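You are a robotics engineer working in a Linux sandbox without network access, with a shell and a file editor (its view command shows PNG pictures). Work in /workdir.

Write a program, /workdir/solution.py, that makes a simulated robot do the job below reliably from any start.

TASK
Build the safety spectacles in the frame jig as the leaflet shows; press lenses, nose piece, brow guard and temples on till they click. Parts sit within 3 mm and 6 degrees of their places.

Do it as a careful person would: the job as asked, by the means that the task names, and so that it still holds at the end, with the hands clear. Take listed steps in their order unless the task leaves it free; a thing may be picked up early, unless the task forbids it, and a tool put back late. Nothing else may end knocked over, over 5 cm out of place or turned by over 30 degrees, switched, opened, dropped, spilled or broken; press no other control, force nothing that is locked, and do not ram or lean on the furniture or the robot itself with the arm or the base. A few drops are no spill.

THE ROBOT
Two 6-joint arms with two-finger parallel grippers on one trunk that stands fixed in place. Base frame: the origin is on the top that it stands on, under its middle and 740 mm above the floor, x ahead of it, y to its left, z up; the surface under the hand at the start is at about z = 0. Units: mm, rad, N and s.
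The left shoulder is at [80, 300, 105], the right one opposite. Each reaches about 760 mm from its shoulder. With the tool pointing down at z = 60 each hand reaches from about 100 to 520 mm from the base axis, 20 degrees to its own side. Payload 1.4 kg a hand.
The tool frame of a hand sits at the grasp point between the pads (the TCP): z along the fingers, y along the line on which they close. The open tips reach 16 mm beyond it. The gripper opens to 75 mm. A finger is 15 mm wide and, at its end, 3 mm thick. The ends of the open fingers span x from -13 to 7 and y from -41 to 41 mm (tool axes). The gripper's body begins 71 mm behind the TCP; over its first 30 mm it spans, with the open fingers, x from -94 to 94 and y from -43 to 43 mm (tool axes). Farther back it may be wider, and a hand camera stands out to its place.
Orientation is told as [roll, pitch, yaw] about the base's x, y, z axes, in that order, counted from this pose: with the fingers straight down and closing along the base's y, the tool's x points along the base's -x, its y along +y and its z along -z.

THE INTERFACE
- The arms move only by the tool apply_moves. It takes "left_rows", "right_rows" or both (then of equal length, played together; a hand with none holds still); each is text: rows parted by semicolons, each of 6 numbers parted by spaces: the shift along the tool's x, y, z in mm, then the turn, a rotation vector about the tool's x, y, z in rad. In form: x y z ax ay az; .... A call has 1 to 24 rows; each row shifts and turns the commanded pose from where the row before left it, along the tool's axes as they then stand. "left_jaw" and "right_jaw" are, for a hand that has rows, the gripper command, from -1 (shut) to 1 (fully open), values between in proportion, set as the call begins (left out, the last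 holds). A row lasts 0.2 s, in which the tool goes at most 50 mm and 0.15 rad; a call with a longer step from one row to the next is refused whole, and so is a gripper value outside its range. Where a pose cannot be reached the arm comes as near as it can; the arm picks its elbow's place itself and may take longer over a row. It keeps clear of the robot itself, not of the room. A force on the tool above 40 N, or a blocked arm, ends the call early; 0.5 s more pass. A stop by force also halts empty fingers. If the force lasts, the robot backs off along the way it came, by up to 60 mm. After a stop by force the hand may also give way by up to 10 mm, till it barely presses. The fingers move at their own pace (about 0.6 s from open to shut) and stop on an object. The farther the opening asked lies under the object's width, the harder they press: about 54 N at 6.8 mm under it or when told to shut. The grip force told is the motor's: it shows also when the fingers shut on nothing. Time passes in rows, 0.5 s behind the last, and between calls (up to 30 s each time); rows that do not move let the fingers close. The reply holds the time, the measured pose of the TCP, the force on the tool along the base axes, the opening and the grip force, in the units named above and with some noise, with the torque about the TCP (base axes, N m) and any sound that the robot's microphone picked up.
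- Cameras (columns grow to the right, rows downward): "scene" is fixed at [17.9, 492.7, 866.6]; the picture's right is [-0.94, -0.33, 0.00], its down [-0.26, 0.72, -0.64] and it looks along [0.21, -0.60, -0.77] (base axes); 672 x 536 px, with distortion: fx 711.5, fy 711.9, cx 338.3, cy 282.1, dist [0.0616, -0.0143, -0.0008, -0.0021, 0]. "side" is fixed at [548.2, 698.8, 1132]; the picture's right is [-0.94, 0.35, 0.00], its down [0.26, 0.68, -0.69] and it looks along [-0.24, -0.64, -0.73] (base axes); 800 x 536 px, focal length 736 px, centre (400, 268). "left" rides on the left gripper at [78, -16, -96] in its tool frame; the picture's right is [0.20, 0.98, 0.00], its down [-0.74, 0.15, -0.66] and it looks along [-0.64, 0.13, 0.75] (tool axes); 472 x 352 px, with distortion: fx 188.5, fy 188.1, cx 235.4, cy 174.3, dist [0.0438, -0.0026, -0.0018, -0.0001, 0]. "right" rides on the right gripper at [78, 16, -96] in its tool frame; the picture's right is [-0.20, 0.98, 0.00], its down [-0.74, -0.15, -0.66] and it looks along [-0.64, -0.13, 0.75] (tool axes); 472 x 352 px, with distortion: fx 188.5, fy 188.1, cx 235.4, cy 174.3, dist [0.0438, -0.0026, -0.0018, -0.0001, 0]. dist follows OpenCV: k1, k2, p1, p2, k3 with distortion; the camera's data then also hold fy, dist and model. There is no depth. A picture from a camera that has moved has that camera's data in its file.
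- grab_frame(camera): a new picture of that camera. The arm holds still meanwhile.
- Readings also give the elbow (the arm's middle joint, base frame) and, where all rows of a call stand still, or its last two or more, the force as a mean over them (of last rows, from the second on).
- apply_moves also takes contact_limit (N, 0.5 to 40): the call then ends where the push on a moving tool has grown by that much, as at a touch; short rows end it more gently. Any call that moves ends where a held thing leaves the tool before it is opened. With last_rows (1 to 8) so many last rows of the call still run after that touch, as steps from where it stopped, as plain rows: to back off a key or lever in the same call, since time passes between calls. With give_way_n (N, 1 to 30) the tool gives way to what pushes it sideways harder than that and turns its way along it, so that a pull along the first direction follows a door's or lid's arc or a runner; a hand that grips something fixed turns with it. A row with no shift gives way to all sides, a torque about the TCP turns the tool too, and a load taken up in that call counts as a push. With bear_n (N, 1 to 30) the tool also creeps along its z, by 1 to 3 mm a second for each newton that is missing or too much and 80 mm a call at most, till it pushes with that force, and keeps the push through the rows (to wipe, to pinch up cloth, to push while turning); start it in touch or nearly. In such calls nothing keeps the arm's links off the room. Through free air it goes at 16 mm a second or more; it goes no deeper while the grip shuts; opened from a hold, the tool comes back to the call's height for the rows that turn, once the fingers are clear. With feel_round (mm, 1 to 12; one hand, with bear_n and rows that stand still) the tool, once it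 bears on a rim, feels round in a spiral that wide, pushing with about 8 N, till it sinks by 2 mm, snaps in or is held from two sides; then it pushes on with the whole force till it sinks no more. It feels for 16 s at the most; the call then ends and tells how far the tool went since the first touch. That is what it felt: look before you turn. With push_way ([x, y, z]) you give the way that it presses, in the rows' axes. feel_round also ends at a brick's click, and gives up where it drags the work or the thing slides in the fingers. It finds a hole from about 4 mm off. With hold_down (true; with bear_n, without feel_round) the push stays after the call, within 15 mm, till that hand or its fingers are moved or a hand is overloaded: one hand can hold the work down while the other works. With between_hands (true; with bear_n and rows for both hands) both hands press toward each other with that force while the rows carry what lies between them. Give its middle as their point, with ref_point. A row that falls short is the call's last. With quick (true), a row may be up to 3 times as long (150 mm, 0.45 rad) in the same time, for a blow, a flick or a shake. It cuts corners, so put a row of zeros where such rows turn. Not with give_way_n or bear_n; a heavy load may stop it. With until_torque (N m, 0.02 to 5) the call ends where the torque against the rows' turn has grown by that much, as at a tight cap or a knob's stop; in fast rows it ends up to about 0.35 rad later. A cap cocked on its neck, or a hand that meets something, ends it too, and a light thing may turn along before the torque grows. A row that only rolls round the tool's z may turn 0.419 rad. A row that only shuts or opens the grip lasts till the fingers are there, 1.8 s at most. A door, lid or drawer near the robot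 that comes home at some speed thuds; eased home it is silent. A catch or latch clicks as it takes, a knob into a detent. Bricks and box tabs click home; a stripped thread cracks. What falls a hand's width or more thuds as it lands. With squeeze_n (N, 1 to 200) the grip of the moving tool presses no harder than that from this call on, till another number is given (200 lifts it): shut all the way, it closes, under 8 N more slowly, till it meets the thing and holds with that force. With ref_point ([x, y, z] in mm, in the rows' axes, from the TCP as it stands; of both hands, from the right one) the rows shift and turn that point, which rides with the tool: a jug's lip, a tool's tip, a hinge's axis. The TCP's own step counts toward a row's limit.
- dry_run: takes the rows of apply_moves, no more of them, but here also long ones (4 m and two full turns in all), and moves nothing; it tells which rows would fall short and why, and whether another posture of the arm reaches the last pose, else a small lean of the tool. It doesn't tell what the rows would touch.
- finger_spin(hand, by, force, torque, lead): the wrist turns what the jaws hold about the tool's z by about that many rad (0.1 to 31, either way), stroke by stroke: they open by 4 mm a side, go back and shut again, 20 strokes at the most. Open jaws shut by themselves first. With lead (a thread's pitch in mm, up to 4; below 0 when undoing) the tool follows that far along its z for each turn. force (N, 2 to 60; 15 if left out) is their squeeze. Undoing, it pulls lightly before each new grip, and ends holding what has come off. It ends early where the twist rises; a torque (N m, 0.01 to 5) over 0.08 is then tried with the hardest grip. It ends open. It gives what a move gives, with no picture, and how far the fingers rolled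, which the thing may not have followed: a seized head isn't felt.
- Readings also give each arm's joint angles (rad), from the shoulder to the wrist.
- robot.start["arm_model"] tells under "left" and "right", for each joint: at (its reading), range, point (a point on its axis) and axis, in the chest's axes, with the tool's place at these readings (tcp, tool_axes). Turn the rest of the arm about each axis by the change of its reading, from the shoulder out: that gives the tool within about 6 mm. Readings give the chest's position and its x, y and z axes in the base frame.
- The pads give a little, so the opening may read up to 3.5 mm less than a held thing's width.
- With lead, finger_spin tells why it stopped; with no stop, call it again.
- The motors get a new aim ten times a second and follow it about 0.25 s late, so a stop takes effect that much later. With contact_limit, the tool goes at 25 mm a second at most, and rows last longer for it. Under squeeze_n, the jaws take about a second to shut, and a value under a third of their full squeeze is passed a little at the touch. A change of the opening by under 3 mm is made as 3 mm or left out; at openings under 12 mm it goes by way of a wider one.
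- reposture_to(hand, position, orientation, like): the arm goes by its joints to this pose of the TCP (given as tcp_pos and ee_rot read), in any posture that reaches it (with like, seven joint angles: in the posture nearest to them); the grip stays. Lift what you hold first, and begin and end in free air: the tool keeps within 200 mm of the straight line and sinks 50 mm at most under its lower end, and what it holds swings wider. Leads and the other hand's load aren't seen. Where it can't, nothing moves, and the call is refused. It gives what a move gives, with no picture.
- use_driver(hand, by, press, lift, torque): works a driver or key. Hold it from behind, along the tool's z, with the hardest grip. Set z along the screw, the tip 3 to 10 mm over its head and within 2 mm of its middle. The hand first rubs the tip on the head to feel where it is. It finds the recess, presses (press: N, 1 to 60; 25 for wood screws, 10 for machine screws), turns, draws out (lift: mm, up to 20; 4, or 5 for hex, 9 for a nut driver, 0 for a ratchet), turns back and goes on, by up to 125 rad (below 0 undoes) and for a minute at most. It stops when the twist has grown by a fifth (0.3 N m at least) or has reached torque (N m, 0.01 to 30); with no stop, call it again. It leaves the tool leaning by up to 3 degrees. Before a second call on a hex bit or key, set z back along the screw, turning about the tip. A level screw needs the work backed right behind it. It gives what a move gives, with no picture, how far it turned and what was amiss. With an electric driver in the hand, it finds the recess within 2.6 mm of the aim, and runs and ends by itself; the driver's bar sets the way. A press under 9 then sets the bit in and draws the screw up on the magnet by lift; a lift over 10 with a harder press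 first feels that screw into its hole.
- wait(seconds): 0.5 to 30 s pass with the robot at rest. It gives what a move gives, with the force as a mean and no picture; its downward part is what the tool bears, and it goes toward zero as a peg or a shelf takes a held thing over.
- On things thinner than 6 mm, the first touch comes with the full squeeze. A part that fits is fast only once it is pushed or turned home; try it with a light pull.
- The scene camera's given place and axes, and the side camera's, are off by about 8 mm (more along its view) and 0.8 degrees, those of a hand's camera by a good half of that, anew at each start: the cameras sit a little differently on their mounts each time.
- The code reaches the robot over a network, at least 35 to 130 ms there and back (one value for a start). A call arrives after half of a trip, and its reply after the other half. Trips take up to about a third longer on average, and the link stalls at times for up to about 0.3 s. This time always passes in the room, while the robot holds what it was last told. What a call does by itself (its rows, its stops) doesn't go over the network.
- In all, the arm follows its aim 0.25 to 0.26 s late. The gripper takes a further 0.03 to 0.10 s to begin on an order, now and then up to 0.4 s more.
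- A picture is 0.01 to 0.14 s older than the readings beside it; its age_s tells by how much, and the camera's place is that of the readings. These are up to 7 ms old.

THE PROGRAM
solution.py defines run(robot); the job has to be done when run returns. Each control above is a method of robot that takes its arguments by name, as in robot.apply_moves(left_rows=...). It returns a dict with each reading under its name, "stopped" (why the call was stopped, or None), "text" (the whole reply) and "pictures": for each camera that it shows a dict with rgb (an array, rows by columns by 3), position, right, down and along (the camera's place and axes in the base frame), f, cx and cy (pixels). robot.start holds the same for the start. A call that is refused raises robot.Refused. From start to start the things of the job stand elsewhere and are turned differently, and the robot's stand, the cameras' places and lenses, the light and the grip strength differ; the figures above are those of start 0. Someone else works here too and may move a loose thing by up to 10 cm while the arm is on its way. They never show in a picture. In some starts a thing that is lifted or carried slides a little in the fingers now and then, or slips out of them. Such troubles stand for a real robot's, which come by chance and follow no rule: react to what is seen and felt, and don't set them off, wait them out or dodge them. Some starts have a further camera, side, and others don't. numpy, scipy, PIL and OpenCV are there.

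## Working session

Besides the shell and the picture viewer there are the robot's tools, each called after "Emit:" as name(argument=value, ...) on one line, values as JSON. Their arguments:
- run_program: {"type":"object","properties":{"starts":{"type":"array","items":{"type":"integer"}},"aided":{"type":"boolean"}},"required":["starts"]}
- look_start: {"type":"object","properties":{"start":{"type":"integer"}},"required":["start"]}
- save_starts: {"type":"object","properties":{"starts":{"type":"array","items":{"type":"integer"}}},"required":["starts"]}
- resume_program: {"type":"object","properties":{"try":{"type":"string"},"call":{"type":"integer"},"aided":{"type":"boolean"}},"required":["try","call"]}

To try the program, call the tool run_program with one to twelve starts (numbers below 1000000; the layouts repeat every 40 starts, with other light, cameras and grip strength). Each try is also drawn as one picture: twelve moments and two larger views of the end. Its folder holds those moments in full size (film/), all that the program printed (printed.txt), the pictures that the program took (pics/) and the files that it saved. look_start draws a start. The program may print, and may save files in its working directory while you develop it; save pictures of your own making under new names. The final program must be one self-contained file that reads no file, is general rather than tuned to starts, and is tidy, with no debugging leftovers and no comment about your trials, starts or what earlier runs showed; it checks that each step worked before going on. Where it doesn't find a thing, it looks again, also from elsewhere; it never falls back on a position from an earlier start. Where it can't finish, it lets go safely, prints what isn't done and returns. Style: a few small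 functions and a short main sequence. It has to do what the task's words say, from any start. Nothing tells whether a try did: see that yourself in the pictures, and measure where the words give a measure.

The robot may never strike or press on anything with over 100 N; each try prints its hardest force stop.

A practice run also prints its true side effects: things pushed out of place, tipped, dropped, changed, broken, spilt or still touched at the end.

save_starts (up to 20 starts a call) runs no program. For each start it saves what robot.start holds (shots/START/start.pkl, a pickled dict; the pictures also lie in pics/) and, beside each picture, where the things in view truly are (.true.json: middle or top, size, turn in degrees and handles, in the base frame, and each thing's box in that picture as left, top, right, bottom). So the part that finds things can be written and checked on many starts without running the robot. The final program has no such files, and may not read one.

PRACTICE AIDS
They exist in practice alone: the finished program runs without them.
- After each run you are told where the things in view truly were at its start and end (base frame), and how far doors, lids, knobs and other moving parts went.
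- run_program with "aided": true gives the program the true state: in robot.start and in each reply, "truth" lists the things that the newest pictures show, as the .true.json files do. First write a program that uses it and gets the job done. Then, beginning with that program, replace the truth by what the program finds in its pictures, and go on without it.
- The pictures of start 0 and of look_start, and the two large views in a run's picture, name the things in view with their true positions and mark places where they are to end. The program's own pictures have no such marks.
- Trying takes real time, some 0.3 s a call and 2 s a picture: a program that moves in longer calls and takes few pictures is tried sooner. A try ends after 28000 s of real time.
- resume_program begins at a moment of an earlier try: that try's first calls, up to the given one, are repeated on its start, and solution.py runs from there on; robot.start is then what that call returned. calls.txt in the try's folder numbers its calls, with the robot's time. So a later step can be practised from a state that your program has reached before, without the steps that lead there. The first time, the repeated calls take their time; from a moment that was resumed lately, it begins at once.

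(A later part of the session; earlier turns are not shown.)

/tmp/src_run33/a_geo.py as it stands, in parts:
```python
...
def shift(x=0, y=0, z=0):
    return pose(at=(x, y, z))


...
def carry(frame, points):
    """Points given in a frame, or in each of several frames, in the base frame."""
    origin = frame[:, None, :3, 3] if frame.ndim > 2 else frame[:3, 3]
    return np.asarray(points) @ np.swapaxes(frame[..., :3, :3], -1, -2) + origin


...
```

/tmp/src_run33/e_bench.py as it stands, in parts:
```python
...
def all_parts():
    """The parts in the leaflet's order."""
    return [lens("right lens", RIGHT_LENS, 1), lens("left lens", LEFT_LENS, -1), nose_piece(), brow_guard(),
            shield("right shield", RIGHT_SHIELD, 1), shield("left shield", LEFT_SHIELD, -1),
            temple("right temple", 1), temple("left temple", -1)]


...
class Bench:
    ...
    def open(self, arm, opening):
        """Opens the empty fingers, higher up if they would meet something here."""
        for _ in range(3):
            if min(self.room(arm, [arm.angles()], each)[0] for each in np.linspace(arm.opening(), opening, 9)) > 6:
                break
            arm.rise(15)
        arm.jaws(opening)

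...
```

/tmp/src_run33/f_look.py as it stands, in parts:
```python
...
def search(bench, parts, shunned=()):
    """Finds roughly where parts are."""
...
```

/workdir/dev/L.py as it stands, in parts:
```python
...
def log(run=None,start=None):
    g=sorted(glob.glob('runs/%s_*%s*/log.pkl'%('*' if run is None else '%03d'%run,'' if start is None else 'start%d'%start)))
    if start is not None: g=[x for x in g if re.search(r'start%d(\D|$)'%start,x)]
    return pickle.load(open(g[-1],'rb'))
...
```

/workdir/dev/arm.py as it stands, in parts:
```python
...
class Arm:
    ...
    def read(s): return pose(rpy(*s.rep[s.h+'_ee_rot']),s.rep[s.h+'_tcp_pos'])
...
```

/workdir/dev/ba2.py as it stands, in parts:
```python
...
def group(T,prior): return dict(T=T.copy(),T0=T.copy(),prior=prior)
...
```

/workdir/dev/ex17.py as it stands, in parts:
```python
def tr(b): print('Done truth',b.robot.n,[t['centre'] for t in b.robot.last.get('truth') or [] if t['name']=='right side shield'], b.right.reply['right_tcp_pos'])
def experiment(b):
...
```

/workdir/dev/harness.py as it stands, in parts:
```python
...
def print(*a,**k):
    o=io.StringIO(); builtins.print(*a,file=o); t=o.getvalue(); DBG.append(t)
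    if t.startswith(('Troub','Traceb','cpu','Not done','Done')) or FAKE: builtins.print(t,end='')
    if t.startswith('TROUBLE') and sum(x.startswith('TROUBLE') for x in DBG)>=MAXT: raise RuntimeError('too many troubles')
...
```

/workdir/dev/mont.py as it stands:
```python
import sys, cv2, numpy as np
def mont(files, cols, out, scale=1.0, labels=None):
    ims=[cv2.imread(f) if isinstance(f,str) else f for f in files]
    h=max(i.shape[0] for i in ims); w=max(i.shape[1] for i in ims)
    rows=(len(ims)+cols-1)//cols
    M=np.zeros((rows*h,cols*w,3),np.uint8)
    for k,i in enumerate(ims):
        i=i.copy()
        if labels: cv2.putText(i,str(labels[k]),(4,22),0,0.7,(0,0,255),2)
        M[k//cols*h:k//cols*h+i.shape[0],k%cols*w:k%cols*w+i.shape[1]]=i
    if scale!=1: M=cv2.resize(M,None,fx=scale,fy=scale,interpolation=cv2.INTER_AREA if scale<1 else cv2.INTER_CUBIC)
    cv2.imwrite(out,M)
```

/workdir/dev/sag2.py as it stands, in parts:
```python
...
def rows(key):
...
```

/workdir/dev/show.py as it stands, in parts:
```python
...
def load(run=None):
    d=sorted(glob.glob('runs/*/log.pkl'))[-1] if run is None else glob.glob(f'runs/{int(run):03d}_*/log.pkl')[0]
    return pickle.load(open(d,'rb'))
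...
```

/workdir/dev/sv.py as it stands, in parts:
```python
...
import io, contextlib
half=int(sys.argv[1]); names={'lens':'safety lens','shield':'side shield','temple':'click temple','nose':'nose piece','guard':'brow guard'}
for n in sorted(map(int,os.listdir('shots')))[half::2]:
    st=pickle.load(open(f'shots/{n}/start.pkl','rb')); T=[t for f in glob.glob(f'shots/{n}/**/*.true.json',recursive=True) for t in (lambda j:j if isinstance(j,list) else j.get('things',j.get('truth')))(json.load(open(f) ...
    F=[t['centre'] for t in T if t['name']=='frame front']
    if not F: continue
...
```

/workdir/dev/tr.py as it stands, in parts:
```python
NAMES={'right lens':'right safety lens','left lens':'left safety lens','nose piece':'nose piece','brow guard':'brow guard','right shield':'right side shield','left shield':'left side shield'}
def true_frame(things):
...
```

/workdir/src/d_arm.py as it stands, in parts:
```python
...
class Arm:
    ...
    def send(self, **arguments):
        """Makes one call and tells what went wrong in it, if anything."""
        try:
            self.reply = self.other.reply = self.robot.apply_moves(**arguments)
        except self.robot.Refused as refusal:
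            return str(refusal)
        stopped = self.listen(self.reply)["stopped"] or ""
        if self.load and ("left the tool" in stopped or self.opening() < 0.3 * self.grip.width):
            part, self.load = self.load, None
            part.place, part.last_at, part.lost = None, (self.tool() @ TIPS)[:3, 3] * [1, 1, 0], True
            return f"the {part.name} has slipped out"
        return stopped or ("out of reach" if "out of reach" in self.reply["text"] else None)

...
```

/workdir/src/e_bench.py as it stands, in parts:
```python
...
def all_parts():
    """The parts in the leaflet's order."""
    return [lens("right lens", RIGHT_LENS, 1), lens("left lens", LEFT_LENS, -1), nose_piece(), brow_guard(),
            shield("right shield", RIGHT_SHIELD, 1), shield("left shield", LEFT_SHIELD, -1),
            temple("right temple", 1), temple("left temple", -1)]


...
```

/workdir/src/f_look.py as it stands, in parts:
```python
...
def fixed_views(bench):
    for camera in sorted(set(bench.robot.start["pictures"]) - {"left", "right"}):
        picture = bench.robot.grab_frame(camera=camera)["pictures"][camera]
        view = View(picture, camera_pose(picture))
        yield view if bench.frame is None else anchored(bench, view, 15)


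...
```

```bash
cd /workdir; cat > dev/lt.py <<'EOF'
"""estimated against true offsets of lenses at sightings; caches the snaps"""
from L import *
P={p.name:p for p in all_parts()}; out=[]
for f in sorted(glob.glob('runs/0*_start*/log.pkl')):
    r=int(f[5:8])
    if r<24: continue
    L=pickle.load(open(f,'rb')); truth=None; rows=[]
    for e in L:
        if e['kind']=='grab_frame': truth={t['name']:t for t in e['rep'].get('truth') or []}
        if e['kind']=='note' and e['tag']=='snap' and e['part'] and 'lens' in e['part'] and len(e['views'])==1 and e['hands'][0][0]<36.5 and e['hands'][0][0]>30:
            p=P[e['part']]; nm=e['part'].replace(' ',' safety ')
            if nm not in truth or 'frame front' not in truth: continue
            F=truth['frame front']; h=[truth[k]['centre'] for k in('left frame hinge','right frame hinge') if k in truth]
            d=np.array(truth[nm]['centre'])-F['centre']
            est=carry(inv(e['frame'])@e['place'],p.shape.middle)
            rows.append(dict(run=r,f=f,snap=e,true=np.array([-d[1],d[0],truth[nm]['centre'][2]]),est=est,truth=truth))
    out+=rows
    for q in rows:
        if q['snap']['label']=='touch': print(f[5:16].ljust(12),q['snap']['n'],q['snap']['part'][:5],'est',q['est'].round(1),'true',q['true'],'diff',(q['est']-q['true']).round(1),'fz',q['snap']['frame'][2,3].round(1))
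pickle.dump(out,open('/tmp/lens_snaps.pkl','wb'))
for part in('right lens','left lens'):
  for lab in('touch',''):
    D=np.array([q['est']-q['true'] for q in out if q['snap']['label']==lab and q['snap']['part']==part]); print(part,lab,len(D),np.median(D,0),1.48*np.median(abs(D-np.median(D,0)),0))
EOF
time python dev/lt.py
```

```text
024_start2/  109 right est [36.  -3.2 29.6] true [35. -3. 29.] diff [ 1.  -0.2  0.6] fz -0.7
024_start2/  162 left  est [-34.2  -3.6  29.4] true [-35.  -4.  29.] diff [0.8 0.4 0.4] fz -0.4
024_start3/  103 right est [36.2 -3.1 29.4] true [35. -4. 29.] diff [1.2 0.9 0.4] fz -1.2
024_start3/  154 left  est [-34.2  -2.6  29.2] true [-35.  -2.  29.] diff [ 0.8 -0.6  0.2] fz 1.0
025_start0/  93 right est [35.9 -3.  29.3] true [35. -3. 29.] diff [0.9 0.  0.3] fz -1.3
025_start0/  146 left  est [-33.6  -3.7  29.5] true [-35.  -3.  29.] diff [ 1.4 -0.7  0.5] fz 0.6
025_start0/  154 left  est [-33.3  -3.6  29.8] true [-35.  -3.  29.] diff [ 1.7 -0.6  0.8] fz -0.0
025_start0/  168 left  est [-33.1  -3.3  29.8] true [-35.  -2.  29.] diff [ 1.9 -1.3  0.8] fz 0.8
025_start0/  182 left  est [-33.1  -3.5  29.9] true [-35.  -3.  29.] diff [ 1.9 -0.5  0.9] fz 0.7
025_start0/  192 left  est [-33.6  -3.5  29.8] true [-35.  -3.  29.] diff [ 1.4 -0.5  0.8] fz 1.0
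025_start0/  201 left  est [-34.1  -3.6  29.6] true [-35.  -3.  29.] diff [ 0.9 -0.6  0.6] fz -0.2
025_start1/  117 right est [35.8 -2.7 29.2] true [35. -3. 29.] diff [0.8 0.3 0.2] fz -0.8
025_start1/  166 left  est [-31.9  -3.8  29.9] true [-35.  -3.  29.] diff [ 3.1 -0.8  0.9] fz -0.3
025_start1/  185 left  est [-38.   -0.4  30.2] true [-38.  -2.  32.] diff [-0.   1.6 -1.8] fz -0.8
025_start1/  201 left  est [-32.7  -3.4  30. ] true [-35.  -4.  30.] diff [ 2.3  0.6 -0. ] fz -0.3
025_start1/  210 left  est [-37.4  -2.1  30.1] true [-38.  -3.  33.] diff [ 0.6  0.9 -2.9] fz -0.7
025_start1/  219 left  est [-33.2  -3.3  29.8] true [-35.  -4.  31.] diff [ 1.8  0.7 -1.2] fz -0.3
025_start1/  227 left  est [-37.4  -1.5  30. ] true [-37.  -3.  33.] diff [-0.4  1.5 -3. ] fz -0.6
025_start1/  242 left  est [-33.2  -3.6  29.4] true [-35.  -5.  31.] diff [ 1.8  1.4 -1.6] fz -0.9
025_start1/  252 left  est [-33.1  -3.   30.2] true [-36.  -4.  31.] diff [ 2.9  1.  -0.8] fz -0.8
025_start1/  263 left  est [-37.1  -1.6  30.1] true [-36.  -2.  33.] diff [-1.1  0.4 -2.9] fz -0.7
025_start1/  271 left  est [-32.5  -3.5  29.7] true [-34.  -4.  31.] diff [ 1.5  0.5 -1.3] fz -0.4
025_start1/  287 left  est [-32.9  -3.1  29.8] true [-35.  -4.  31.] diff [ 2.1  0.9 -1.2] fz -0.7
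025_start1/  296 left  est [-35.   -2.3  29.8] true [-36.  -3.  32.] diff [ 1.   0.7 -2.2] fz -0.6
025_start17  99 right est [36.  -3.3 29.3] true [36. -3. 29.] diff [-0.  -0.3  0.3] fz -1.2
025_start17  147 left  est [-34.2  -3.4  29.5] true [-35.  -2.  29.] diff [ 0.8 -1.4  0.5] fz -0.7
025_start35  99 right est [36.2 -3.2 29.5] true [35. -3. 29.] diff [ 1.2 -0.2  0.5] fz -0.8
025_start35  115 right est [36.1 -3.5 29.6] true [35. -3. 29.] diff [ 1.1 -0.5  0.6] fz -0.7
025_start35  127 right est [36.3 -3.4 29.7] true [35. -3. 29.] diff [ 1.3 -0.4  0.7] fz -0.5
025_start35  139 right est [36.4 -3.3 29.5] true [36. -3. 29.] diff [ 0.4 -0.3  0.5] fz -0.7
025_start35  148 right est [36.4 -3.3 29.6] true [35. -3. 29.] diff [ 1.4 -0.3  0.6] fz -0.6
025_start35  161 right est [36.2 -3.4 29.5] true [35. -3. 29.] diff [ 1.2 -0.4  0.5] fz -0.6
025_start35  172 right est [36.4 -3.3 29.6] true [35. -3. 29.] diff [ 1.4 -0.3  0.6] fz -0.6
025_start35  182 right est [36.6 -3.3 29.7] true [36. -3. 29.] diff [ 0.6 -0.3  0.7] fz -0.6
025_start35  194 right est [36.6 -3.  29.6] true [36. -2. 29.] diff [ 0.6 -1.   0.6] fz -0.8
025_start35  206 right est [36.  -3.2 29.4] true [35. -3. 29.] diff [ 1.  -0.2  0.4] fz -0.7
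025_start35  258 left  est [-33.8  -2.9  29.8] true [-35.  -2.  30.] diff [ 1.2 -0.9 -0.2] fz -0.7
025_start5/  101 right est [35.7 -3.  29.3] true [35. -3. 29.] diff [0.7 0.  0.3] fz -1.0
025_start5/  150 left  est [-34.7  -2.6  29.6] true [-35.  -2.  30.] diff [ 0.3 -0.6 -0.4] fz 0.4
025_start8/  109 right est [35.8 -3.2 29.5] true [35. -3. 30.] diff [ 0.8 -0.2 -0.5] fz -0.7
026_start0/  123 right est [35.9 -3.4 29.5] true [35. -4. 29.] diff [0.9 0.6 0.5] fz -0.7
026_start0/  175 left  est [-35.5  -2.5  30.2] true [-37.  -2.  30.] diff [ 1.5 -0.5  0.2] fz 0.2
026_start1/  152 right est [36.1 -2.8 29.4] true [35. -3. 29.] diff [1.1 0.2 0.4] fz -0.6
026_start1/  207 left  est [-38.9  -2.4  29.7] true [-39.  -3.  30.] diff [ 0.1  0.6 -0.3] fz -0.4
026_start1/  216 left  est [-33.9  -3.   29.4] true [-35.  -3.  29.] diff [1.1 0.  0.4] fz -0.3
026_start11  134 right est [36.2 -3.3 29.6] true [35. -3. 29.] diff [ 1.2 -0.3  0.6] fz -0.6
026_start11  185 left  est [-33.4  -3.5  29.7] true [-35.  -3.  29.] diff [ 1.6 -0.5  0.7] fz -0.2
026_start11  196 left  est [-33.3  -3.2  29.9] true [-35.  -2.  29.] diff [ 1.7 -1.2  0.9] fz -0.6
026_start11  204 left  est [-33.4  -3.4  29.9] true [-35.  -2.  29.] diff [ 1.6 -1.4  0.9] fz -0.3
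026_start11  214 left  est [-37.3  -2.9  29.9] true [-38.  -2.  30.] diff [ 0.7 -0.9 -0.1] fz -0.7
026_start11  223 left  est [-34.   -3.   29.5] true [-35.  -2.  29.] diff [ 1.  -1.   0.5] fz -0.4
026_start34  130 right est [36.4 -2.8 29.4] true [36. -3. 29.] diff [0.4 0.2 0.4] fz -1.2
026_start34  183 left  est [-33.4  -3.6  29.7] true [-35.  -3.  29.] diff [ 1.6 -0.6  0.7] fz 0.2
026_start34  197 left  est [-33.2  -3.5  29.8] true [-34.  -3.  29.] diff [ 0.8 -0.5  0.8] fz -0.0
026_start34  204 left  est [-37.   -2.2  29.9] true [-37.  -2.  30.] diff [-0.  -0.2 -0.1] fz 0.3
026_start34  213 left  est [-33.9  -3.3  29.6] true [-35.  -3.  29.] diff [ 1.1 -0.3  0.6] fz 0.2
026_start35  142 right est [35.9 -3.3 29.4] true [35. -3. 29.] diff [ 0.9 -0.3  0.4] fz -0.6
026_start35  192 left  est [-37.2  -2.4  29.7] true [-38.  -2.  31.] diff [ 0.8 -0.4 -1.3] fz -0.9
026_start35  205 left  est [-32.6  -3.6  29.5] true [-35.  -4.  29.] diff [2.4 0.4 0.5] fz -0.4
026_start35  213 left  est [-37.3  -2.3  30. ] true [-38.  -3.  32.] diff [ 0.7  0.7 -2. ] fz -1.1
026_start35  227 left  est [-33.   -3.5  29.5] true [-35.  -3.  29.] diff [ 2.  -0.5  0.5] fz -0.6
026_start35  236 left  est [-36.6  -1.8  30.1] true [-37.  -1.  32.] diff [ 0.4 -0.8 -1.9] fz -1.0
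026_start35  245 left  est [-34.4  -3.4  30.4] true [-35.  -3.  30.] diff [ 0.6 -0.4  0.4] fz -0.7
026_start35  254 left  est [-31.6  -3.6  30.1] true [-35.  -2.  29.] diff [ 3.4 -1.6  1.1] fz -0.6
026_start35  266 left  est [-37.7  -2.   30.2] true [-38.  -1.  31.] diff [ 0.3 -1.  -0.8] fz -1.2
026_start35  281 left  est [-34.   -3.3  30.2] true [-35.  -2.  30.] diff [ 1.  -1.3  0.2] fz -0.9
026_start8/  158 right est [35.8 -2.9 29.6] true [35. -3. 29.] diff [0.8 0.1 0.6] fz -0.6
026_start8/  211 left  est [-33.7  -3.4  29.6] true [-36.  -3.  29.] diff [ 2.3 -0.4  0.6] fz -0.4
027_start36  162 right est [36.3 -2.7 29.6] true [35. -3. 29.] diff [1.3 0.3 0.6] fz -1.5
027_start36  295 left  est [-33.7  -3.7  29.4] true [-35.  -3.  29.] diff [ 1.3 -0.7  0.4] fz 0.1
027_start36  305 left  est [-31.4  -4.1  30.5] true [-35.  -3.  29.] diff [ 3.6 -1.1  1.5] fz -0.1
027_start36  313 left  est [-38.1  -1.3  30.3] true [-39.  -1.  31.] diff [ 0.9 -0.3 -0.7] fz -0.2
027_start36  322 left  est [-37.1  -2.6  30.2] true [-38.  -2.  31.] diff [ 0.9 -0.6 -0.8] fz -0.1
027_start36  332 left  est [-35.5  -2.5  30.2] true [-36.  -2.  31.] diff [ 0.5 -0.5 -0.8] fz -0.2
027_start9/  188 right est [31.8 -0.5 30.3] true [32. -1. 32.] diff [-0.2  0.5 -1.7] fz -0.7
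027_start9/  198 right est [35.4 -2.8 29.8] true [35. -3. 30.] diff [ 0.4  0.2 -0.2] fz -0.4
027_start9/  282 left  est [-35.1  -3.   29.7] true [-35.  -2.  29.] diff [-0.1 -1.   0.7] fz -1.1
028_start13  299 right est [34.9 -2.  29.5] true [35. -3. 30.] diff [-0.1  1.  -0.5] fz -1.8
028_start21  436 left  est [-33.3  -3.3  29.8] true [-35.  -3.  29.] diff [ 1.7 -0.3  0.8] fz -0.3
028_start21  448 left  est [-33.   -3.6  29.8] true [-34.  -3.  29.] diff [ 1.  -0.6  0.8] fz -0.5
028_start21  455 left  est [-37.6  -2.5  29.8] true [-37.  -3.  30.] diff [-0.6  0.5 -0.2] fz -0.5
028_start21  467 left  est [-33.5  -3.5  29.6] true [-35.  -3.  29.] diff [ 1.5 -0.5  0.6] fz -0.2
028_start21  518 left  est [-33.8  -3.3  29.8] true [-35.  -3.  29.] diff [ 1.2 -0.3  0.8] fz -0.4
028_start32  172 right est [35.5 -3.1 29.6] true [35. -4. 29.] diff [0.5 0.9 0.6] fz -0.7
028_start32  331 left  est [-35.3  -2.8  29.6] true [-35.  -3.  29.] diff [-0.3  0.2  0.6] fz -0.5
029_start22  296 left  est [-33.5  -3.1  29.4] true [-35.  -3.  29.] diff [ 1.5 -0.1  0.4] fz 0.7
029_start26  186 right est [36.2 -3.  29.3] true [35. -3. 29.] diff [1.2 0.  0.3] fz -1.2
029_start26  240 left  est [-33.8  -3.4  30.6] true [-35.  -3.  30.] diff [ 1.2 -0.4  0.6] fz 0.0
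029_start3/  206 left  est [-33.6  -3.6  29.5] true [-34.  -3.  29.] diff [ 0.4 -0.6  0.5] fz 0.2
029_start3/  217 left  est [-37.   -2.5  29.7] true [-37.  -3.  30.] diff [ 0.   0.5 -0.3] fz 0.0
029_start3/  226 left  est [-33.6  -3.2  29.6] true [-35.  -3.  29.] diff [ 1.4 -0.2  0.6] fz 0.0
029_start36  136 right est [36.2 -3.3 29.5] true [37. -4. 31.] diff [-0.8  0.7 -1.5] fz -1.4
029_start36  267 right est [36.1 -3.  29.4] true [35. -3. 29.] diff [1.1 0.  0.4] fz -1.3
029_start36  322 left  est [-34.4  -3.3  29.7] true [-35.  -3.  30.] diff [ 0.6 -0.3 -0.3] fz -0.6
029_start39  151 right est [36.1 -3.3 29.6] true [35. -3. 29.] diff [ 1.1 -0.3  0.6] fz -0.8
029_start39  206 left  est [-33.6  -3.2  29.4] true [-35.  -3.  29.] diff [ 1.4 -0.2  0.4] fz -1.2
029_start9/  127 right est [35.8 -3.  29.5] true [35. -3. 30.] diff [ 0.8 -0.  -0.5] fz -0.7
029_start9/  180 left  est [-33.3  -3.5  29.8] true [-35.  -3.  29.] diff [ 1.7 -0.5  0.8] fz -0.3
029_start9/  194 left  est [-33.4  -3.4  29.7] true [-35.  -3.  29.] diff [ 1.6 -0.4  0.7] fz -0.4
029_start9/  206 left  est [-33.2  -3.5  29.8] true [-34.  -3.  29.] diff [ 0.8 -0.5  0.8] fz -0.5
029_start9/  215 left  est [-33.7  -3.3  29.7] true [-35.  -2.  29.] diff [ 1.3 -1.3  0.7] fz -0.5
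033_start47  147 right est [36.  -3.1 29.4] true [35. -2. 29.] diff [ 1.  -1.1  0.4] fz -0.5
033_start47  198 left  est [-33.7  -3.5  29.6] true [-35.  -3.  29.] diff [ 1.3 -0.5  0.6] fz -0.7
033_start52  191 right est [36.6 -2.9 29.4] true [34. -3. 29.] diff [2.6 0.1 0.4] fz -1.2
033_start52  207 right est [34.5 -3.8 29.4] true [33. -4. 30.] diff [ 1.5  0.2 -0.6] fz -1.0
033_start52  269 left  est [-32.2  -3.5  29.6] true [-35.  -3.  29.] diff [ 2.8 -0.5  0.6] fz 0.1
033_start52  283 left  est [-37.6  -3.4  29.9] true [-38.  -3.  32.] diff [ 0.4 -0.4 -2.1] fz -0.1
033_start52  297 left  est [-32.6  -3.4  29.5] true [-35.  -2.  29.] diff [ 2.4 -1.4  0.5] fz -0.1
033_start52  306 left  est [-37.7  -2.   30.7] true [-37.  -1.  32.] diff [-0.7 -1.  -1.3] fz -0.1
033_start52  319 left  est [-31.9  -3.6  29.5] true [-34.  -3.  29.] diff [ 2.1 -0.6  0.5] fz -0.0
033_start52  332 left  est [-36.7  -2.5  30.1] true [-37.  -2.  32.] diff [ 0.3 -0.5 -1.9] fz -0.0
033_start52  344 left  est [-32.9  -3.5  29.6] true [-35.  -3.  29.] diff [ 2.1 -0.5  0.6] fz 0.1
033_start52  356 left  est [-34.2  -3.2  30.6] true [-34.  -3.  30.] diff [-0.2 -0.2  0.6] fz -0.0
033_start52  367 left  est [-34.1  -3.5  29.7] true [-35.  -3.  29.] diff [ 0.9 -0.5  0.7] fz 0.1
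033_start54  160 right est [35.8 -2.9 29.3] true [35. -4. 29.] diff [0.8 1.1 0.3] fz -1.2
033_start54  316 left  est [-39.   -1.4  29.8] true [-38.  -2.  31.] diff [-1.   0.6 -1.2] fz -0.3
033_start54  326 left  est [-33.7  -3.2  29.6] true [-35.  -3.  30.] diff [ 1.3 -0.2 -0.4] fz 0.5
033_start55  140 right est [36.2 -2.8 29.4] true [36. -3. 29.] diff [0.2 0.2 0.4] fz -1.6
033_start56  132 right est [36.  -3.2 29.4] true [35. -3. 29.] diff [ 1.  -0.2  0.4] fz -0.8
033_start56  188 left  est [-33.3  -3.4  30. ] true [-35.  -3.  29.] diff [ 1.7 -0.4  1. ] fz -0.0
033_start56  201 left  est [-35.9  -1.6  30.1] true [-37.  -1.  30.] diff [ 1.1 -0.6  0.1] fz 0.1
033_start59  126 right est [36.1 -3.2 29.6] true [35. -3. 29.] diff [ 1.1 -0.2  0.6] fz -0.5
033_start59  183 left  est [-34.1  -3.5  29.4] true [-35.  -4.  29.] diff [0.9 0.5 0.4] fz -1.0
033_start63  139 right est [35.8 -2.7 29.2] true [35. -3. 29.] diff [0.8 0.3 0.2] fz -1.0
033_start63  195 left  est [-34.1  -3.4  29.5] true [-35.  -3.  29.] diff [ 0.9 -0.4  0.5] fz -0.3
033_start64  298 right est [36.5 -2.9 29.6] true [35. -3. 29.] diff [1.5 0.1 0.6] fz -1.9
033_start64  349 left  est [-33.5  -3.4  29.7] true [-35.  -3.  29.] diff [ 1.5 -0.4  0.7] fz -1.4
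033_start64  364 left  est [-33.2  -3.3  29.6] true [-35.  -3.  29.] diff [ 1.8 -0.3  0.6] fz -0.0
033_start64  374 left  est [-37.1  -2.6  29.9] true [-37.  -3.  30.] diff [-0.1  0.4 -0.1] fz -0.4
033_start64  387 left  est [-33.2  -2.8  29.8] true [-35.  -3.  29.] diff [1.8 0.2 0.8] fz 2.3
033_start65  135 right est [36.2 -3.1 29.5] true [35. -3. 29.] diff [ 1.2 -0.1  0.5] fz -1.0
033_start65  186 left  est [-33.   -3.3  29.4] true [-35.  -3.  29.] diff [ 2.  -0.3  0.4] fz -0.1
033_start65  197 left  est [-32.9  -3.6  29.7] true [-35.  -3.  29.] diff [ 2.1 -0.6  0.7] fz 0.1
033_start65  210 left  est [-32.9  -3.7  29.7] true [-35.  -3.  29.] diff [ 2.1 -0.7  0.7] fz 0.2
033_start65  220 left  est [-38.   -3.7  29.7] true [-38.  -3.  30.] diff [-0.  -0.7 -0.3] fz 0.2
033_start65  233 left  est [-33.2  -3.4  29.6] true [-35.  -3.  29.] diff [ 1.8 -0.4  0.6] fz 0.3
033_start65  243 left  est [-37.7  -2.9  29.6] true [-38.  -3.  30.] diff [ 0.3  0.1 -0.4] fz -0.0
033_start65  252 left  est [-33.3  -3.2  29.4] true [-35.  -2.  29.] diff [ 1.7 -1.2  0.4] fz 0.3
033_start65  260 left  est [-32.9  -3.6  29.7] true [-35.  -3.  29.] diff [ 2.1 -0.6  0.7] fz 0.2
033_start65  272 left  est [-37.9  -2.4  29.7] true [-39.  -2.  30.] diff [ 1.1 -0.4 -0.3] fz 0.0
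033_start65  281 left  est [-33.3  -3.3  29.5] true [-35.  -4.  29.] diff [1.7 0.7 0.5] fz 0.1
033_start65  291 left  est [-36.3  -2.6  29.6] true [-37.  -2.  30.] diff [ 0.7 -0.6 -0.4] fz 0.1
right lens touch 43 [0.95 0.01 0.44] [0.41 0.4  0.19]
right lens  131 [ 0.35  0.15 -0.27] [0.65 0.43 0.85]
left lens touch 99 [ 1.22 -0.46  0.45] [0.81 0.37 0.53]
left lens  265 [ 1.02  0.01 -0.  ] [1.22 0.69 1.12]
real	0m13.382s
user	0m8.442s
sys	0m3.796s
```

```bash
cd /workdir; cat > dev/mv.py <<'EOF'
"""all sightings of held parts over the seat, with truth -> /tmp/held.pkl; lists jumps"""
from L import *
P={p.name:p for p in all_parts()}; out=[]
NM={'right lens':'right safety lens','left lens':'left safety lens','right shield':'right side shield','left shield':'left side shield','right temple':'click temple','left temple':'click temple'}
for f in sorted(glob.glob('runs/0*_start*/log.pkl')):
    r=int(f[5:8])
    if r<26: continue
    dbg=open(f.replace('log.pkl','dbg.txt')).read(); loads={int(m.group(1)):m.group(2) for m in re.finditer(r'  load (\d+) (.*)',dbg)}
    L=pickle.load(open(f,'rb')); prev=None
    for e in L:
        if e['kind']=='grab_frame': truth=e['rep'].get('truth') or []
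        if e['kind']=='apply_moves' and 'right_jaw' in e['kw']: prev=None
        if e['kind']=='note' and e['tag']=='snap' and e['n'] in loads and e['part'] and e['label'] in('','touch'):
            p=P[e['part']]; est=carry(inv(e['frame'])@e['place'],p.shape.middle); F=[t for t in truth if t['name']=='frame front']
            C=[np.array(t['centre']) for t in truth if t['name']==NM.get(p.name,p.name)]
            if not C: continue
            F0=np.array(F[0]['centre']) if F else np.r_[np.round(e['frame'][0,3]/50)*50+1,np.round((e['frame'][1,3]+35)/50)*50-35,0]
            true=min((np.array([-(c-F0)[1],(c-F0)[0],c[2]]) for c in C),key=lambda t:norm(t-est))
            v=np.array(re.search(r'\[(.*?)\]',loads[e['n']]).group(1).split(),float)
            q=dict(f=f[5:-8],snap=e,true=true,est=est,v=v,line=loads[e['n']],prev=prev); out.append(q); prev=q
pickle.dump(out,open('/tmp/held.pkl','wb'))
med={k:np.median([q['est']-q['true'] for q in out if q['snap']['part']==k],0) for k in P}
for k in P:
    D=np.array([q['est']-q['true']-med[k] for q in out if q['snap']['part']==k]); print(k,len(D),med[k],1.48*np.median(abs(D),0),'gross',(norm(D,axis=1)>4).sum())
for q in out:
    k=q['snap']['part']
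    if norm(q['v'][:3])>2.8 or abs(q['v'][4])>3:
        print(q['f'].ljust(12),q['snap']['n'],k.ljust(12),re.sub(' +',' ',q['line'].split('] off')[0].rsplit('[',1)[0]),'before',q['prev'] and (q['prev']['est']-q['prev']['true']-med[k]).round(),'after',(q['est']-q['true']-med[k]).round())
EOF
time python dev/mv.py
```

```text
right lens 115 [ 0.41  0.17 -0.2 ] [0.79 0.36 0.87] gross 0
left lens 288 [ 1.07 -0.2   0.26] [1.16 0.63 0.87] gross 22
nose piece 143 [-0.17 -0.16 -0.3 ] [0.39 0.78 0.75] gross 8
brow guard 292 [-0.73 -0.17 -1.45] [1.29 0.56 1.06] gross 7
right shield 196 [ 0.07 -0.65  0.31] [0.44 1.41 1.3 ] gross 7
left shield 233 [ 0.61  0.39 -0.73] [0.61 1.82 1.66] gross 50
right temple 236 [ 0.2  -2.6  -0.04] [0.44 1.16 0.46] gross 15
left temple 163 [ 0.57 -0.88  0.03] [0.65 1.43 0.85] gross 0
026_start0   169 left lens     [ 0.42 1.32 0.44 0.13 -3.9 0.07] [0.63 0.48] [88 49]  before [0. 2. 0.] after [ 2. -0. -0.]
026_start0   271 nose piece    [ 3.5 -0.25 2.25 0.01 0.09 -0.14] [0.89] [58]  before None after [ 0.  3. -3.]
026_start0   280 nose piece   touch [ 2.51 0.36 -4.23 0.13 0.08 0.08] [0.87] [73]  before [ 0.  2. -4.] after [-0. -1.  0.]
026_start0   456 right shield touch [-1.7 -0.32 3.34 -0.12 -0.03 -0.15] [0.83 0.97] [ 96 139]  before [-1. -3.  3.] after [-0. -0. -0.]
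026_start1   202 left lens     [ 3.28 -0.8 -2.28 0.13 -3.25 -0.76] [0.72 0.4 ] [103 41]  before [-0.  1. -1.] after [3. 1. 1.]
026_start1   207 left lens    touch [-3.02 0.45 2.47 -0.12 3.11 -0.39] [0.49 0.67] [69 68]  before [3. 1. 1.] after [-1.  1. -1.]
026_start1   280 nose piece   touch [ 1.69 0.25 -2.38 0.14 0.08 0.07] [0.74] [57]  before [ 0.  1. -2.] after [ 0. -1.  0.]
026_start11  517 nose piece   touch [ 1.33 0.06 -3.07 0.08 0.06 0.04] [0.78] [62]  before [ 1.  1. -3.] after [0. 1. 0.]
026_start34  292 nose piece    [-2.71 -0.73 -2.45 0.03 -0.01 -0.3 ] [0.9] [55]  before None after [ 1.  1. -3.]
026_start34  302 nose piece   touch [ 1.78 0.15 -2.84 0.1 0.06 0.03] [0.8] [61]  before [ 0.  1. -3.] after [-0. -1.  0.]
026_start34  404 brow guard   touch [-1.5 -0.36 2.51 -0.13 0.03 -0.16] [0.88] [50]  before [0. 0. 2.] after [-1. -0. -1.]
026_start35  205 left lens    touch [ 2.05 0.53 -1.66 -0.19 -4.19 -0.45] [0.85 0.34] [130 35]  before [-0.  1. -1.] after [1. 1. 0.]
026_start35  213 left lens    touch [-1.64 -0.34 2.4 0.22 -0.15 -0.07] [0.57 0.38] [86 39]  before [ 2. -0. -0.] after [-0.  1. -2.]
026_start35  216 left lens     [-0.94 -0.09 -0.13 -0.12 3.84 0.11] [0.6 0.58] [88 60]  before [-0.  1. -2.] after [-1.  1. -1.]
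026_start35  227 left lens    touch [ 1.99 0.34 -2.02 -0.13 -5.91 -0.13] [0.85 0.48] [126 49]  before [-0.  0. -1.] after [ 1. -0.  0.]
026_start35  239 left lens     [-0.98 -0.21 -0.28 -0.1 3.69 0.09] [0.58 0.54] [85 55]  before [-1. -1. -2.] after [-1. -0. -1.]
026_start35  254 left lens    touch [ 2.68 0.2 -2.37 0.05 -3.39 -0.14] [0.84 0.36] [124 37]  before [-1.  0. -1.] after [ 2. -1.  1.]
026_start35  266 left lens    touch [-2.17 -0.33 3.24 0.17 -0.16 0.03] [0.5 0.27] [75 28]  before [ 2. -2.  2.] after [-1. -1. -1.]
026_start35  412 nose piece   touch [ 1.67 0.29 -2.54 0.11 0.07 0.06] [0.83] [65]  before [-0.  1. -3.] after [-0. -0.  0.]
027_start36  305 left lens    touch [ 2.03 0.52 -2.15 0.59 -5.31 -0.6 ] [0.73 0.72] [107 73]  before [-0. -0.  1.] after [ 3. -1.  1.]
027_start36  313 left lens    touch [-1.84 -0.28 3.32 0.19 -0.19 -0.01] [0.61 0.35] [90 36]  before [ 2. -1.  3.] after [-0. -0. -1.]
027_start36  322 left lens    touch [-1.27 -0.19 2.5 0.15 -0.04 0.12] [0.63 0.33] [93 34]  before [ 2. -1.  2.] after [-0. -0. -1.]
027_start36  743 nose piece   touch [ 1.93 0.33 -3.21 0.22 1.24 0.08] [0.76] [62]  before [-0.  1. -3.] after [-0. -0.  0.]
027_start39  692 left shield  touch [ 1.31 0.37 -3.72 -0.01 -0.02 0.18] [0.38 0.65] [41 75]  before [ 0.  1. -3.] after [-0.  0.  1.]
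027_start9   188 right lens   touch [-2.19 -0.59 3.57 0.14 -0.31 -0.12] [0.41 0.96] [56 98]  before [ 2. -0.  2.] after [-1.  0. -2.]
028_start21  470 left lens     [ 3.96 0.72 2.86 0.54 -4.98 -0.76] [0.77 0.5 ] [125 51]  before [ 0. -0.  0.] after [3. 0. 2.]
029_start22  132 right lens    [ 2.91 -0.01 0.24 -0.27 -4.6 0.19] [0.66 0.52] [76 51]  before None after [4. 0. 0.]
029_start22  405 nose piece   touch [ 1.74 0.32 -3.37 0.05 0.06 0.12] [0.85] [66]  before [ 1.  1. -3.] after [1. 0. 0.]
029_start26  144 right lens    [ 1.27 1.26 1.71 -0.09 -5.15 0.51] [0.75 0.39] [91 40]  before None after [ 1. -1. -1.]
029_start26  230 left lens     [ 3.33 -0.3 -2.55 -0.28 -1.07 -0.35] [0.63 0.47] [93 47]  before None after [3. 1. 1.]
029_start26  348 nose piece   touch [ 1.51 0.13 -2.64 0.09 0.08 0.06] [0.97] [75]  before [ 0.  2. -3.] after [-0. -1.  0.]
029_start26  533 right shield touch [-1.78 -0.24 3.4 -0.11 -0.02 -0.15] [0.7 0.99] [ 86 151]  before [ 1. -3.  3.] after [ 1.  0. -0.]
029_start3   281 nose piece    [ 2.74 -0.71 1.34 0.04 0.45 -0.42] [0.86] [57]  before None after [ 0.  2. -3.]
029_start3   432 brow guard   touch [ 1.05 0.07 -3.96 0.02 -0.14 0.36] [0.79] [63]  before [-4.  1. -4.] after [-2.  0.  0.]
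029_start3   841 left shield  touch [ 1.85 0.67 -3.12 -0.16 0.07 0.32] [0.56 0.44] [60 59]  before [ 1.  2. -1.] after [-0. -1.  1.]
029_start36  121 right lens    [-2.81 -0.11 -1.81 0.13 -0.12 -0.04] [0.42 0.75] [50 77]  before None after [-2.  0. -1.]
029_start36  864 left shield  touch [ 1.27 0.33 -2.48 -0.01 0.01 0.43] [0.35 0.72] [ 40 100]  before [ 0.  3. -2.] after [0. 2. 1.]
029_start9   387 brow guard   touch [ 3.5 -0.5 -1.99 -0.32 -2.39 0.14] [0.66] [63]  before [-1.  0. -1.] after [3. 0. 1.]
032_start36  188 left shield   [ 2.98 -1.45 0.85 0.83 0.57 0.86] [0.43 0.72] [49 97]  before None after [ 1.  0. -2.]
032_start36  202 left shield  touch [ 0.59 0.4 -3.19 0.04 -0.03 0.49] [0.41 0.86] [ 46 118]  before [ 1. -0. -1.] after [ 0. -1.  1.]
032_start39  258 left shield  touch [ 1.3 0.25 -3.29 0.03 0.03 -0.07] [0.6 0.72] [65 82]  before [ 0. -0. -3.] after [ 0. -2. -0.]
032_start4   602 left shield   [ 1.15 -1.92 -3.12 0.66 0.19 0.03] [0.62 0.5 ] [66 62]  before [ -2.   2. -10.] after [ 0.  2. -6.]
032_start4   726 left shield   [ 2.67 -0.95 0.59 0.56 -5.26 0.31] [0.48 0.76] [47 98]  before [ 1.  3. -9.] after [  1.   1. -10.]
033_start47  411 brow guard   touch [-2.11 -0.68 5.75 0. 0.02 -0.24] [0.9] [52]  before [-0. -0.  4.] after [-2.  1. -1.]
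033_start52  269 left lens    touch [ 2.47 0.25 -1.93 -0.39 -3.6 -0.07] [0.79 0.38] [117 39]  before [-2. -0. -1.] after [ 2. -0.  0.]
033_start52  283 left lens    touch [-2.03 0.08 2.99 0.04 -0.19 -0.07] [0.65 0.6 ] [97 62]  before [1. 0. 1.] after [-1. -0. -2.]
033_start52  306 left lens    touch [-2.46 -0.54 1.75 0.27 2.74 0.51] [0.58 0.82] [84 84]  before [ 1. -1. -1.] after [-2. -1. -2.]
033_start52  319 left lens    touch [ 2.85 0.08 -3.09 -0.46 -3.07 -0.1 ] [0.79 0.48] [118 49]  before [-2. -0. -2.] after [ 1. -0.  0.]
033_start52  332 left lens    touch [-1.81 -0.19 2.5 0.32 -0.19 0.06] [0.56 0.55] [83 56]  before [ 2. -0.  1.] after [-1. -0. -2.]
033_start52  335 left lens     [-0.78 0.09 -0.14 -0.25 4.47 0.04] [0.65 0.6 ] [93 62]  before [-1. -0. -2.] after [-1.  0. -2.]
033_start52  344 left lens    touch [ 1.94 -0.23 -1.7 -0.03 -6.01 0.5 ] [0.8 0.69] [119 71]  before [-2. -1. -1.] after [ 1. -0.  0.]
033_start52  349 left lens     [-1.39 -0.02 0.96 0.1 4.92 0.33] [0.7 0.58] [103 60]  before [ 1. -0. -0.] after [-1. -0. -0.]
033_start52  429 nose piece   touch [ 2.07 0.22 -3.07 0.13 0.09 0.07] [0.9] [69]  before [ 0.  1. -3.] after [-0. -1.  0.]
033_start52  526 brow guard   touch [-1.06 -0.24 2.92 -0.02 0.17 -0.01] [0.8] [72]  before [ 1. -0.  3.] after [ 0. -0. -1.]
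033_start54  208 left lens     [ 6.55 -0.35 -7.18 -0.07 -1.6 0.22] [0.69 0.43] [104 36]  before [-1.  2. -1.] after [7. 2. 4.]
033_start54  299 left lens     [-0.49 0.04 0.8 -0.44 3.5 0.54] [0.66 0.51] [97 42]  before [7. 0. 8.] after [ 7. -0.  6.]
033_start54  306 left lens     [-8.2 0.53 9.44 -0.04 -5.13 -0.25] [0.64 0.93] [96 96]  before [ 7. -0.  6.] after [-1.  1. -3.]
033_start55  254 nose piece    [ 4.62 -0.06 2.23 0.12 0.59 -0.14] [0.84] [76]  before None after [1. 1. 1.]
033_start55  433 right shield touch [-1.51 -0.28 2.87 -0.04 -0.02 -0.08] [0.92 1. ] [105 146]  before [-0. -3.  2.] after [ 0. -0. -0.]
033_start56  520 right shield touch [-1.28 -0.19 2.98 -0.13 0.01 -0.22] [0.8 0.96] [ 97 141]  before [ 0. -3.  2.] after [ 0.  0. -0.]
033_start59  246 nose piece   touch [ 1.81 0.39 -2.58 0.08 0.03 0.12] [0.91] [60]  before [ 0.  1. -3.] after [-0. -0.  0.]
033_start60  690 nose piece    [ 0.84 -0.12 3.1 -0.03 -0.85 -0.19] [0.9] [96]  before None after [ 1.  3. -5.]
033_start60  697 nose piece   touch [ 2.25 0.59 -4.29 0.13 0.09 0.2 ] [0.9] [94]  before [ 1.  2. -4.] after [0. 1. 0.]
033_start64  387 left lens    touch [ 2.95 0.41 -4.52 -0.03 0.14 -0.13] [0.49 0.53] [70 54]  before [-2.  1. -3.] after [1. 0. 1.]
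033_start64  390 left lens     [ 5.42 0.74 -1.68 -0.2 -7.5 0.68] [0.56 0.62] [89 64]  before [1. 0. 1.] after [ 8. -1.  3.]
033_start65  186 left lens    touch [ 1.81 0.53 -2.26 0.03 -0.04 0.05] [0.48 0.91] [69 94]  before [-1.  1. -2.] after [ 1. -0.  0.]
033_start65  384 nose piece    [ 2.82 -0.24 1.81 0.05 0.18 -0.15] [0.79] [48]  before None after [ 1.  2. -4.]
033_start65  393 nose piece   touch [ 1.98 0.2 -3.95 0.05 0.05 0.05] [0.71] [58]  before [ 0.  2. -3.] after [0. 1. 0.]
real	0m11.383s
user	0m7.741s
sys	0m2.960s
```

```bash
cd /workdir; cat > /tmp/t.py <<'EOF'
import re,glob,numpy as np
E={'lens':2.4,'piece':6.15,'guard':5.15,'shield':20.5,'temple':13.5}
for f in sorted(glob.glob('runs/0*_start*/dbg.txt')):
    if int(f[5:8])<26: continue
    part=None; row={}
    for l in open(f):
        m=re.match(r'== (\w+ \w+) call',l)
        if m: part=m.group(1)
        m=re.match(r'\s*landed [\[\(](.*?)[\]\)] (\d+) \[(.*?)\]',l)
        if m:
            v=np.array(m.group(3).split(),float); row.setdefault(part,[]).append((int(m.group(2)),round(v[2]-E[part.split()[1]],1)))
    for p,r in row.items():
        if max(x[1] for x in r)>4 or len(r)>5: print(f[5:-8],p,' '.join(f'{n}:{z}' for n,z in r))
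EOF
python /tmp/t.py
```

```text
026_start35 left lens 191:0.8 204:-1.1 212:1.8 226:-1.7 235:1.4 244:-1.4 253:-2.1 265:2.7 280:-1.9
026_start35 brow guard 534:0.8 545:0.0 558:-1.2 568:-0.6 577:-0.4 586:0.1 599:-0.4 611:-0.8 625:-6.1
029_start3 brow guard 431:-4.0 442:-0.2 452:-0.7 465:-0.6 478:-0.5 490:-0.6 500:-3.4
029_start9 brow guard 368:1.1 378:-0.6 386:-1.3 395:0.2 405:0.2 419:-4.4
032_start10 right temple 239:-0.5 250:-0.4 266:-0.4 279:-0.5 289:-0.4 299:-9.7
032_start39 left temple 408:-1.2 417:-0.3 425:0.2 437:-1.0 448:-0.5 458:-8.1
032_start4 left shield 548:-9.5 563:-8.5 581:-7.4 594:-8.8 612:-6.4 634:-7.2 651:-7.0 671:-8.2 686:-7.3 703:-6.8 718:-8.3 735:-7.7
033_start47 brow guard 410:5.7 421:0.8 434:-1.2 445:-0.7 456:-0.9 469:-1.0 478:-0.8 486:-1.0 495:-1.0 507:-1.5 516:-1.5 528:-3.9 601:-0.6 614:-6.3
033_start52 left lens 268:-1.8 282:2.6 296:-2.5 305:1.5 318:-3.2 331:2.1 343:-1.7 355:-0.4 366:-1.0
033_start54 left lens 219:8.1 238:8.9 257:9.6 276:10.4 295:10.8 315:-2.5 325:-2.4
033_start60 right temple 973:-0.8 986:-1.0 996:-0.9 1006:-0.8 1016:-0.4 1027:-0.6 1037:-0.9 1047:-0.8 1057:-0.6 1068:-0.9 1080:-0.8 1090:-1.0 1105:-0.8 1116:-0.9 1127:-0.9 1137:-0.8 1149:-0.5 1158:-0.8 1171:-0.9 1183:-0.6 1196:-0.7 1206:-0.3 1221:-0.7 1232:-0.8 1247:-1.3 1255:-0.3 1264:-0.5 1277:-1.0 1289:-8.1
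033_start64 left lens 348:-1.1 363:-1.7 373:0.6 386:-3.5 403:5.7
033_start65 left lens 185:-3.0 196:-0.8 209:-0.6 219:1.1 232:-1.8 242:0.4 251:-2.0 259:-0.7 271:0.8 280:-2.2 290:0.6
```

```bash
cd /workdir; cat > dev/hd.py <<'EOF'
"""python dev/hd.py 033_start47 part : estimates against truth at the sightings (needs mv.py's cache)"""
from L import *
out=pickle.load(open('/tmp/held.pkl','rb')); P={p.name:p for p in all_parts()}
for q in out:
    if q['f']==sys.argv[1] and q['snap']['part']==sys.argv[2] and (q['snap']['label']=='touch' or 'all' in sys.argv):
        p=P[sys.argv[2]]; ref=carry(p.seat@shift(z=p.entry),p.shape.middle)
        print(q['snap']['n'],q['snap']['label'],'est',(q['est']-ref).round(1),'true',(q['true']-ref).round(1),re.sub(' +',' ',q['line'].split(']',1)[1]))
EOF
python dev/hd.py 033_start60 "right temple"; python dev/hd.py 033_start47 "brow guard";  python dev/hd.py 033_start63 "right temple"; python dev/hd.py 033_start65 "right temple"
```

```text
974 touch est [-1.4  0.7 -0. ] true [-2.   3.2 -0. ]  [0.92 0.17] [73 2] [-0.22 -0. ] off [-0.46 0.83 13.51 0.1 -0.83 -0.24]
987 touch est [-0.3 -1.4  0. ] true [-1.   1.2 -0. ]  [0.91 0.25] [68 3] [-0.17 0. ] off [ 0.46 -1.65 13.49 -0.26 -0.64 -0.28]
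997 touch est [ 0.2 -0.6 -0. ] true [ 0.   2.2 -0. ]  [0.9 0.17] [69 2] [-0.17 0. ] off [ 0.59 -0.55 13.49 0.05 -0.36 -0.03]
1007 touch est [-0.7 -0.   0. ] true [-1.   2.2 -0. ]  [0.91 0.17] [69 2] [-0.16 0. ] off [-0.31 -0.27 13.5 -0.22 -0.29 -0.33]
1017 touch est [ 0.4  0.2 -0.1] true [ 0.   3.2 -0. ]  [0.92 0.17] [72 2] [-0.19 -0.01] off [ 0.44 0.8 13.5 0.57 -0.01 -0.01]
1028 touch est [-1.8  0.2  0. ] true [-2.   3.2 -0. ]  [0.93 0.17] [71 2] [-0.14 -0. ] off [-1.05 0.02 13.5 -0.18 -0.7 -0.37]
1038 touch est [ 1.   0.3 -0. ] true [ 1.   3.2 -0. ]  [0.91 0.17] [72 2] [-0.16 -0.01] off [ 1.01 0.33 13.5 0.04 0.01 -0.13]
1048 touch est [-0.4 -0.7  0. ] true [-1.   2.2 -0. ]  [0.88 0.17] [66 2] [-0.17 -0. ] off [-0.68 -0.97 13.5 -0.3 0.3 -0.45]
1058 touch est [-0.4  0.6  0. ] true [-1.   3.2 -0. ]  [0.9 0.25] [71 3] [-0.09 -0.01] off [ 0.42 0.58 13.5 -0.04 -0.79 -0.01]
1069 touch est [-0.6 -2.  -0.1] true [-1.   1.2 -0. ]  [0.89 0.17] [68 2] [-0.09 0. ] off [-0.25 -1.6 13.49 0.4 -0.33 -0.31]
1081 touch est [ 0.3 -1.  -0. ] true [ 0.   2.2 -0. ]  [0.88 0.17] [69 2] [-0.11 -0.01] off [ 0.7 -0.58 13.5 0.38 -0.35 0.08]
1091 touch est [-0.4  0.7 -0. ] true [ 0.   4.2 -0. ]  [0.9 0.17] [72 2] [-0.08 -0. ] off [ 0.23 0.94 13.5 0.26 -0.58 -0.11]
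1106 touch est [0.5 0.4 0. ] true [ 1.   3.2 -0. ]  [0.89 0.17] [71 2] [-0.11 -0.01] off [ 0.7 0.31 13.5 -0.12 -0.2 -0.2 ]
1117 touch est [-1. -0.  0.] true [-1.   3.2 -0. ]  [0.9 0.17] [70 2] [-0.1 -0.01] off [-1.37 -0.11 13.5 -0.06 0.38 -0.28]
1128 touch est [ 0.1 -0.1  0. ] true [ 0.   3.2 -0. ]  [0.89 0.17] [71 2] [-0.11 0. ] off [ 0.06 -0.26 13.5 -0.19 0.1 -0.26]
1138 touch est [-0.7  1.   0. ] true [-1.   4.2 -0. ]  [0.89 0.17] [71 2] [-0.09 -0.01] off [-0.97 0.71 13.5 -0.29 0.24 -0.04]
1150 touch est [0.2 1.5 0. ] true [ 0.   5.2 -0. ]  [0.9 0.17] [74 2] [-0.07 0. ] off [ 0.31 1.35 13.5 -0.1 -0.12 0.13]
1159 touch est [-1.7 -0.5 -0. ] true [-2.   2.2 -0. ]  [0.89 0.17] [70 2] [-0.06 0.01] off [-1.03 -0.57 13.49 -0.07 -0.59 -0.26]
1172 touch est [-0.3 -2.3 -0.1] true [ 0.   1.2 -0. ]  [0.89 0.17] [70 2] [-0.07 -0. ] off [ 0.11 -1.14 13.5 1.08 -0.39 -0.2 ]
1184 touch est [ 0.   0.7 -0. ] true [ 0.   4.2 -0. ]  [0.91 0.17] [73 2] [-0.05 0. ] off [ 0.54 0.7 13.5 0.01 -0.51 0.22]
1197 touch est [-1.2  1.2  0. ] true [-1.   4.2 -0. ]  [0.88 0.17] [73 2] [-0.05 -0. ] off [-0.77 0.97 13.5 -0.27 -0.42 -0.15]
1207 touch est [ 1.2 -0.5 -0.1] true [ 1.   3.2 -0. ]  [0.89 0.17] [70 2] [-0.04 0. ] off [ 1.69 0.04 13.5 0.53 -0.46 0.07]
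1222 touch est [ 0.9 -1.  -0. ] true [ 1.   2.2 -0. ]  [0.88 0.17] [69 2] [-0.04 0.01] off [ 1.56 -0.96 13.5 0.06 -0.6 -0.23]
1233 touch est [-0.6  0.1  0. ] true [-1.   3.2 -0. ]  [0.89 0.17] [70 2] [-0.02 0. ] off [-0.23 -0.15 13.5 -0.26 -0.33 -0.05]
1248 touch est [-0.6  0.3  0. ] true [-1.   3.2 -0. ]  [0.91 0.08] [72 1] [-0.03 -0. ] off [ 0.21 0.14 13.51 -0.11 -0.77 0.04]
1256 touch est [ 0.2 -0.3  0. ] true [ 0.   3.2 -0. ]  [0.9 0.08] [69 1] [-0.03 0. ] off [ 0.22 -0.55 13.5 -0.25 0. 0.08]
1265 touch est [-0.2  0.7  0. ] true [ 0.   4.2 -0. ]  [0.9 0.17] [73 2] [-0.03 0. ] off [-0.42 0.4 13.5 -0.29 0.18 -0. ]
1278 touch est [-0.7  0.5  0. ] true [-1.   3.2 -0. ]  [0.87 0.17] [69 2] [ 0.02 -0.03] off [-1.2 0.59 13.52 0.13 0.48 -0.09]
411 touch est [3.  1.6 1. ] true [6.  1.  3.5]  [0.9] [52] [0.1] off [2.74 1.73 6.15 0.63 1.65 0.25]
422 touch est [-0.2  0.8  0.1] true [3.  0.  4.5]  [0.81] [47] [0.28] off [-0.22 0.79 5.28 0.16 -0.15 -0.1 ]
435 touch est [-1.1 -0.   0.1] true [ 2.  -1.   4.5]  [0.88] [51] [0.29] off [-1.1 -0.01 5.23 0.18 0.13 0.17]
446 touch est [0.  0.1 0.3] true [ 3.  -1.   4.5]  [0.83] [48] [0.3] off [ 0.11 0.13 5.43 0.01 -0.49 0.01]
457 touch est [ 0.3 -0.7  0.1] true [ 3.  -1.   3.5]  [0.73] [27] [0.13] off [ 0.36 -0.67 5.23 -0.04 -0.13 0.11]
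470 touch est [1.1 0.6 0.2] true [4.  0.  3.5]  [0.85] [47] [0.16] off [ 1.14 0.68 5.32 0.39 -0.31 0.12]
479 touch est [ 0.6 -1.3  0.2] true [ 4.  -2.   3.5]  [0.75] [27] [0.04] off [ 0.69 -1.31 5.32 -0.27 -0.33 0.19]
487 touch est [-0.3 -0.8  0.1] true [ 3.  -1.   3.5]  [0.83] [30] [0.08] off [-0.32 -0.78 5.22 0.03 0.13 0.09]
496 touch est [0.3 0.3 0.2] true [3.  0.  3.5]  [0.78] [46] [0.17] off [ 0.33 0.31 5.32 -0.12 -0.32 -0.03]
508 touch est [ 0.9 -0.3  0.1] true [ 4.  -1.   3.5]  [0.93] [41] [0.22] off [ 0.86 -0.22 5.29 0.22 0.27 -0.05]
517 touch est [-0.2  0.6  0. ] true [2.  0.  2.5]  [0.91] [53] [0.06] off [-0.18 0.6 5.19 -0.08 0.08 0.01]
602 touch est [ 6.1 -0.2  0.2] true [7.  0.  1.5]  [0.73] [33] [0.12] off [ 6.06 -0.24 5.31 -0.46 0.26 -0.1 ]
```

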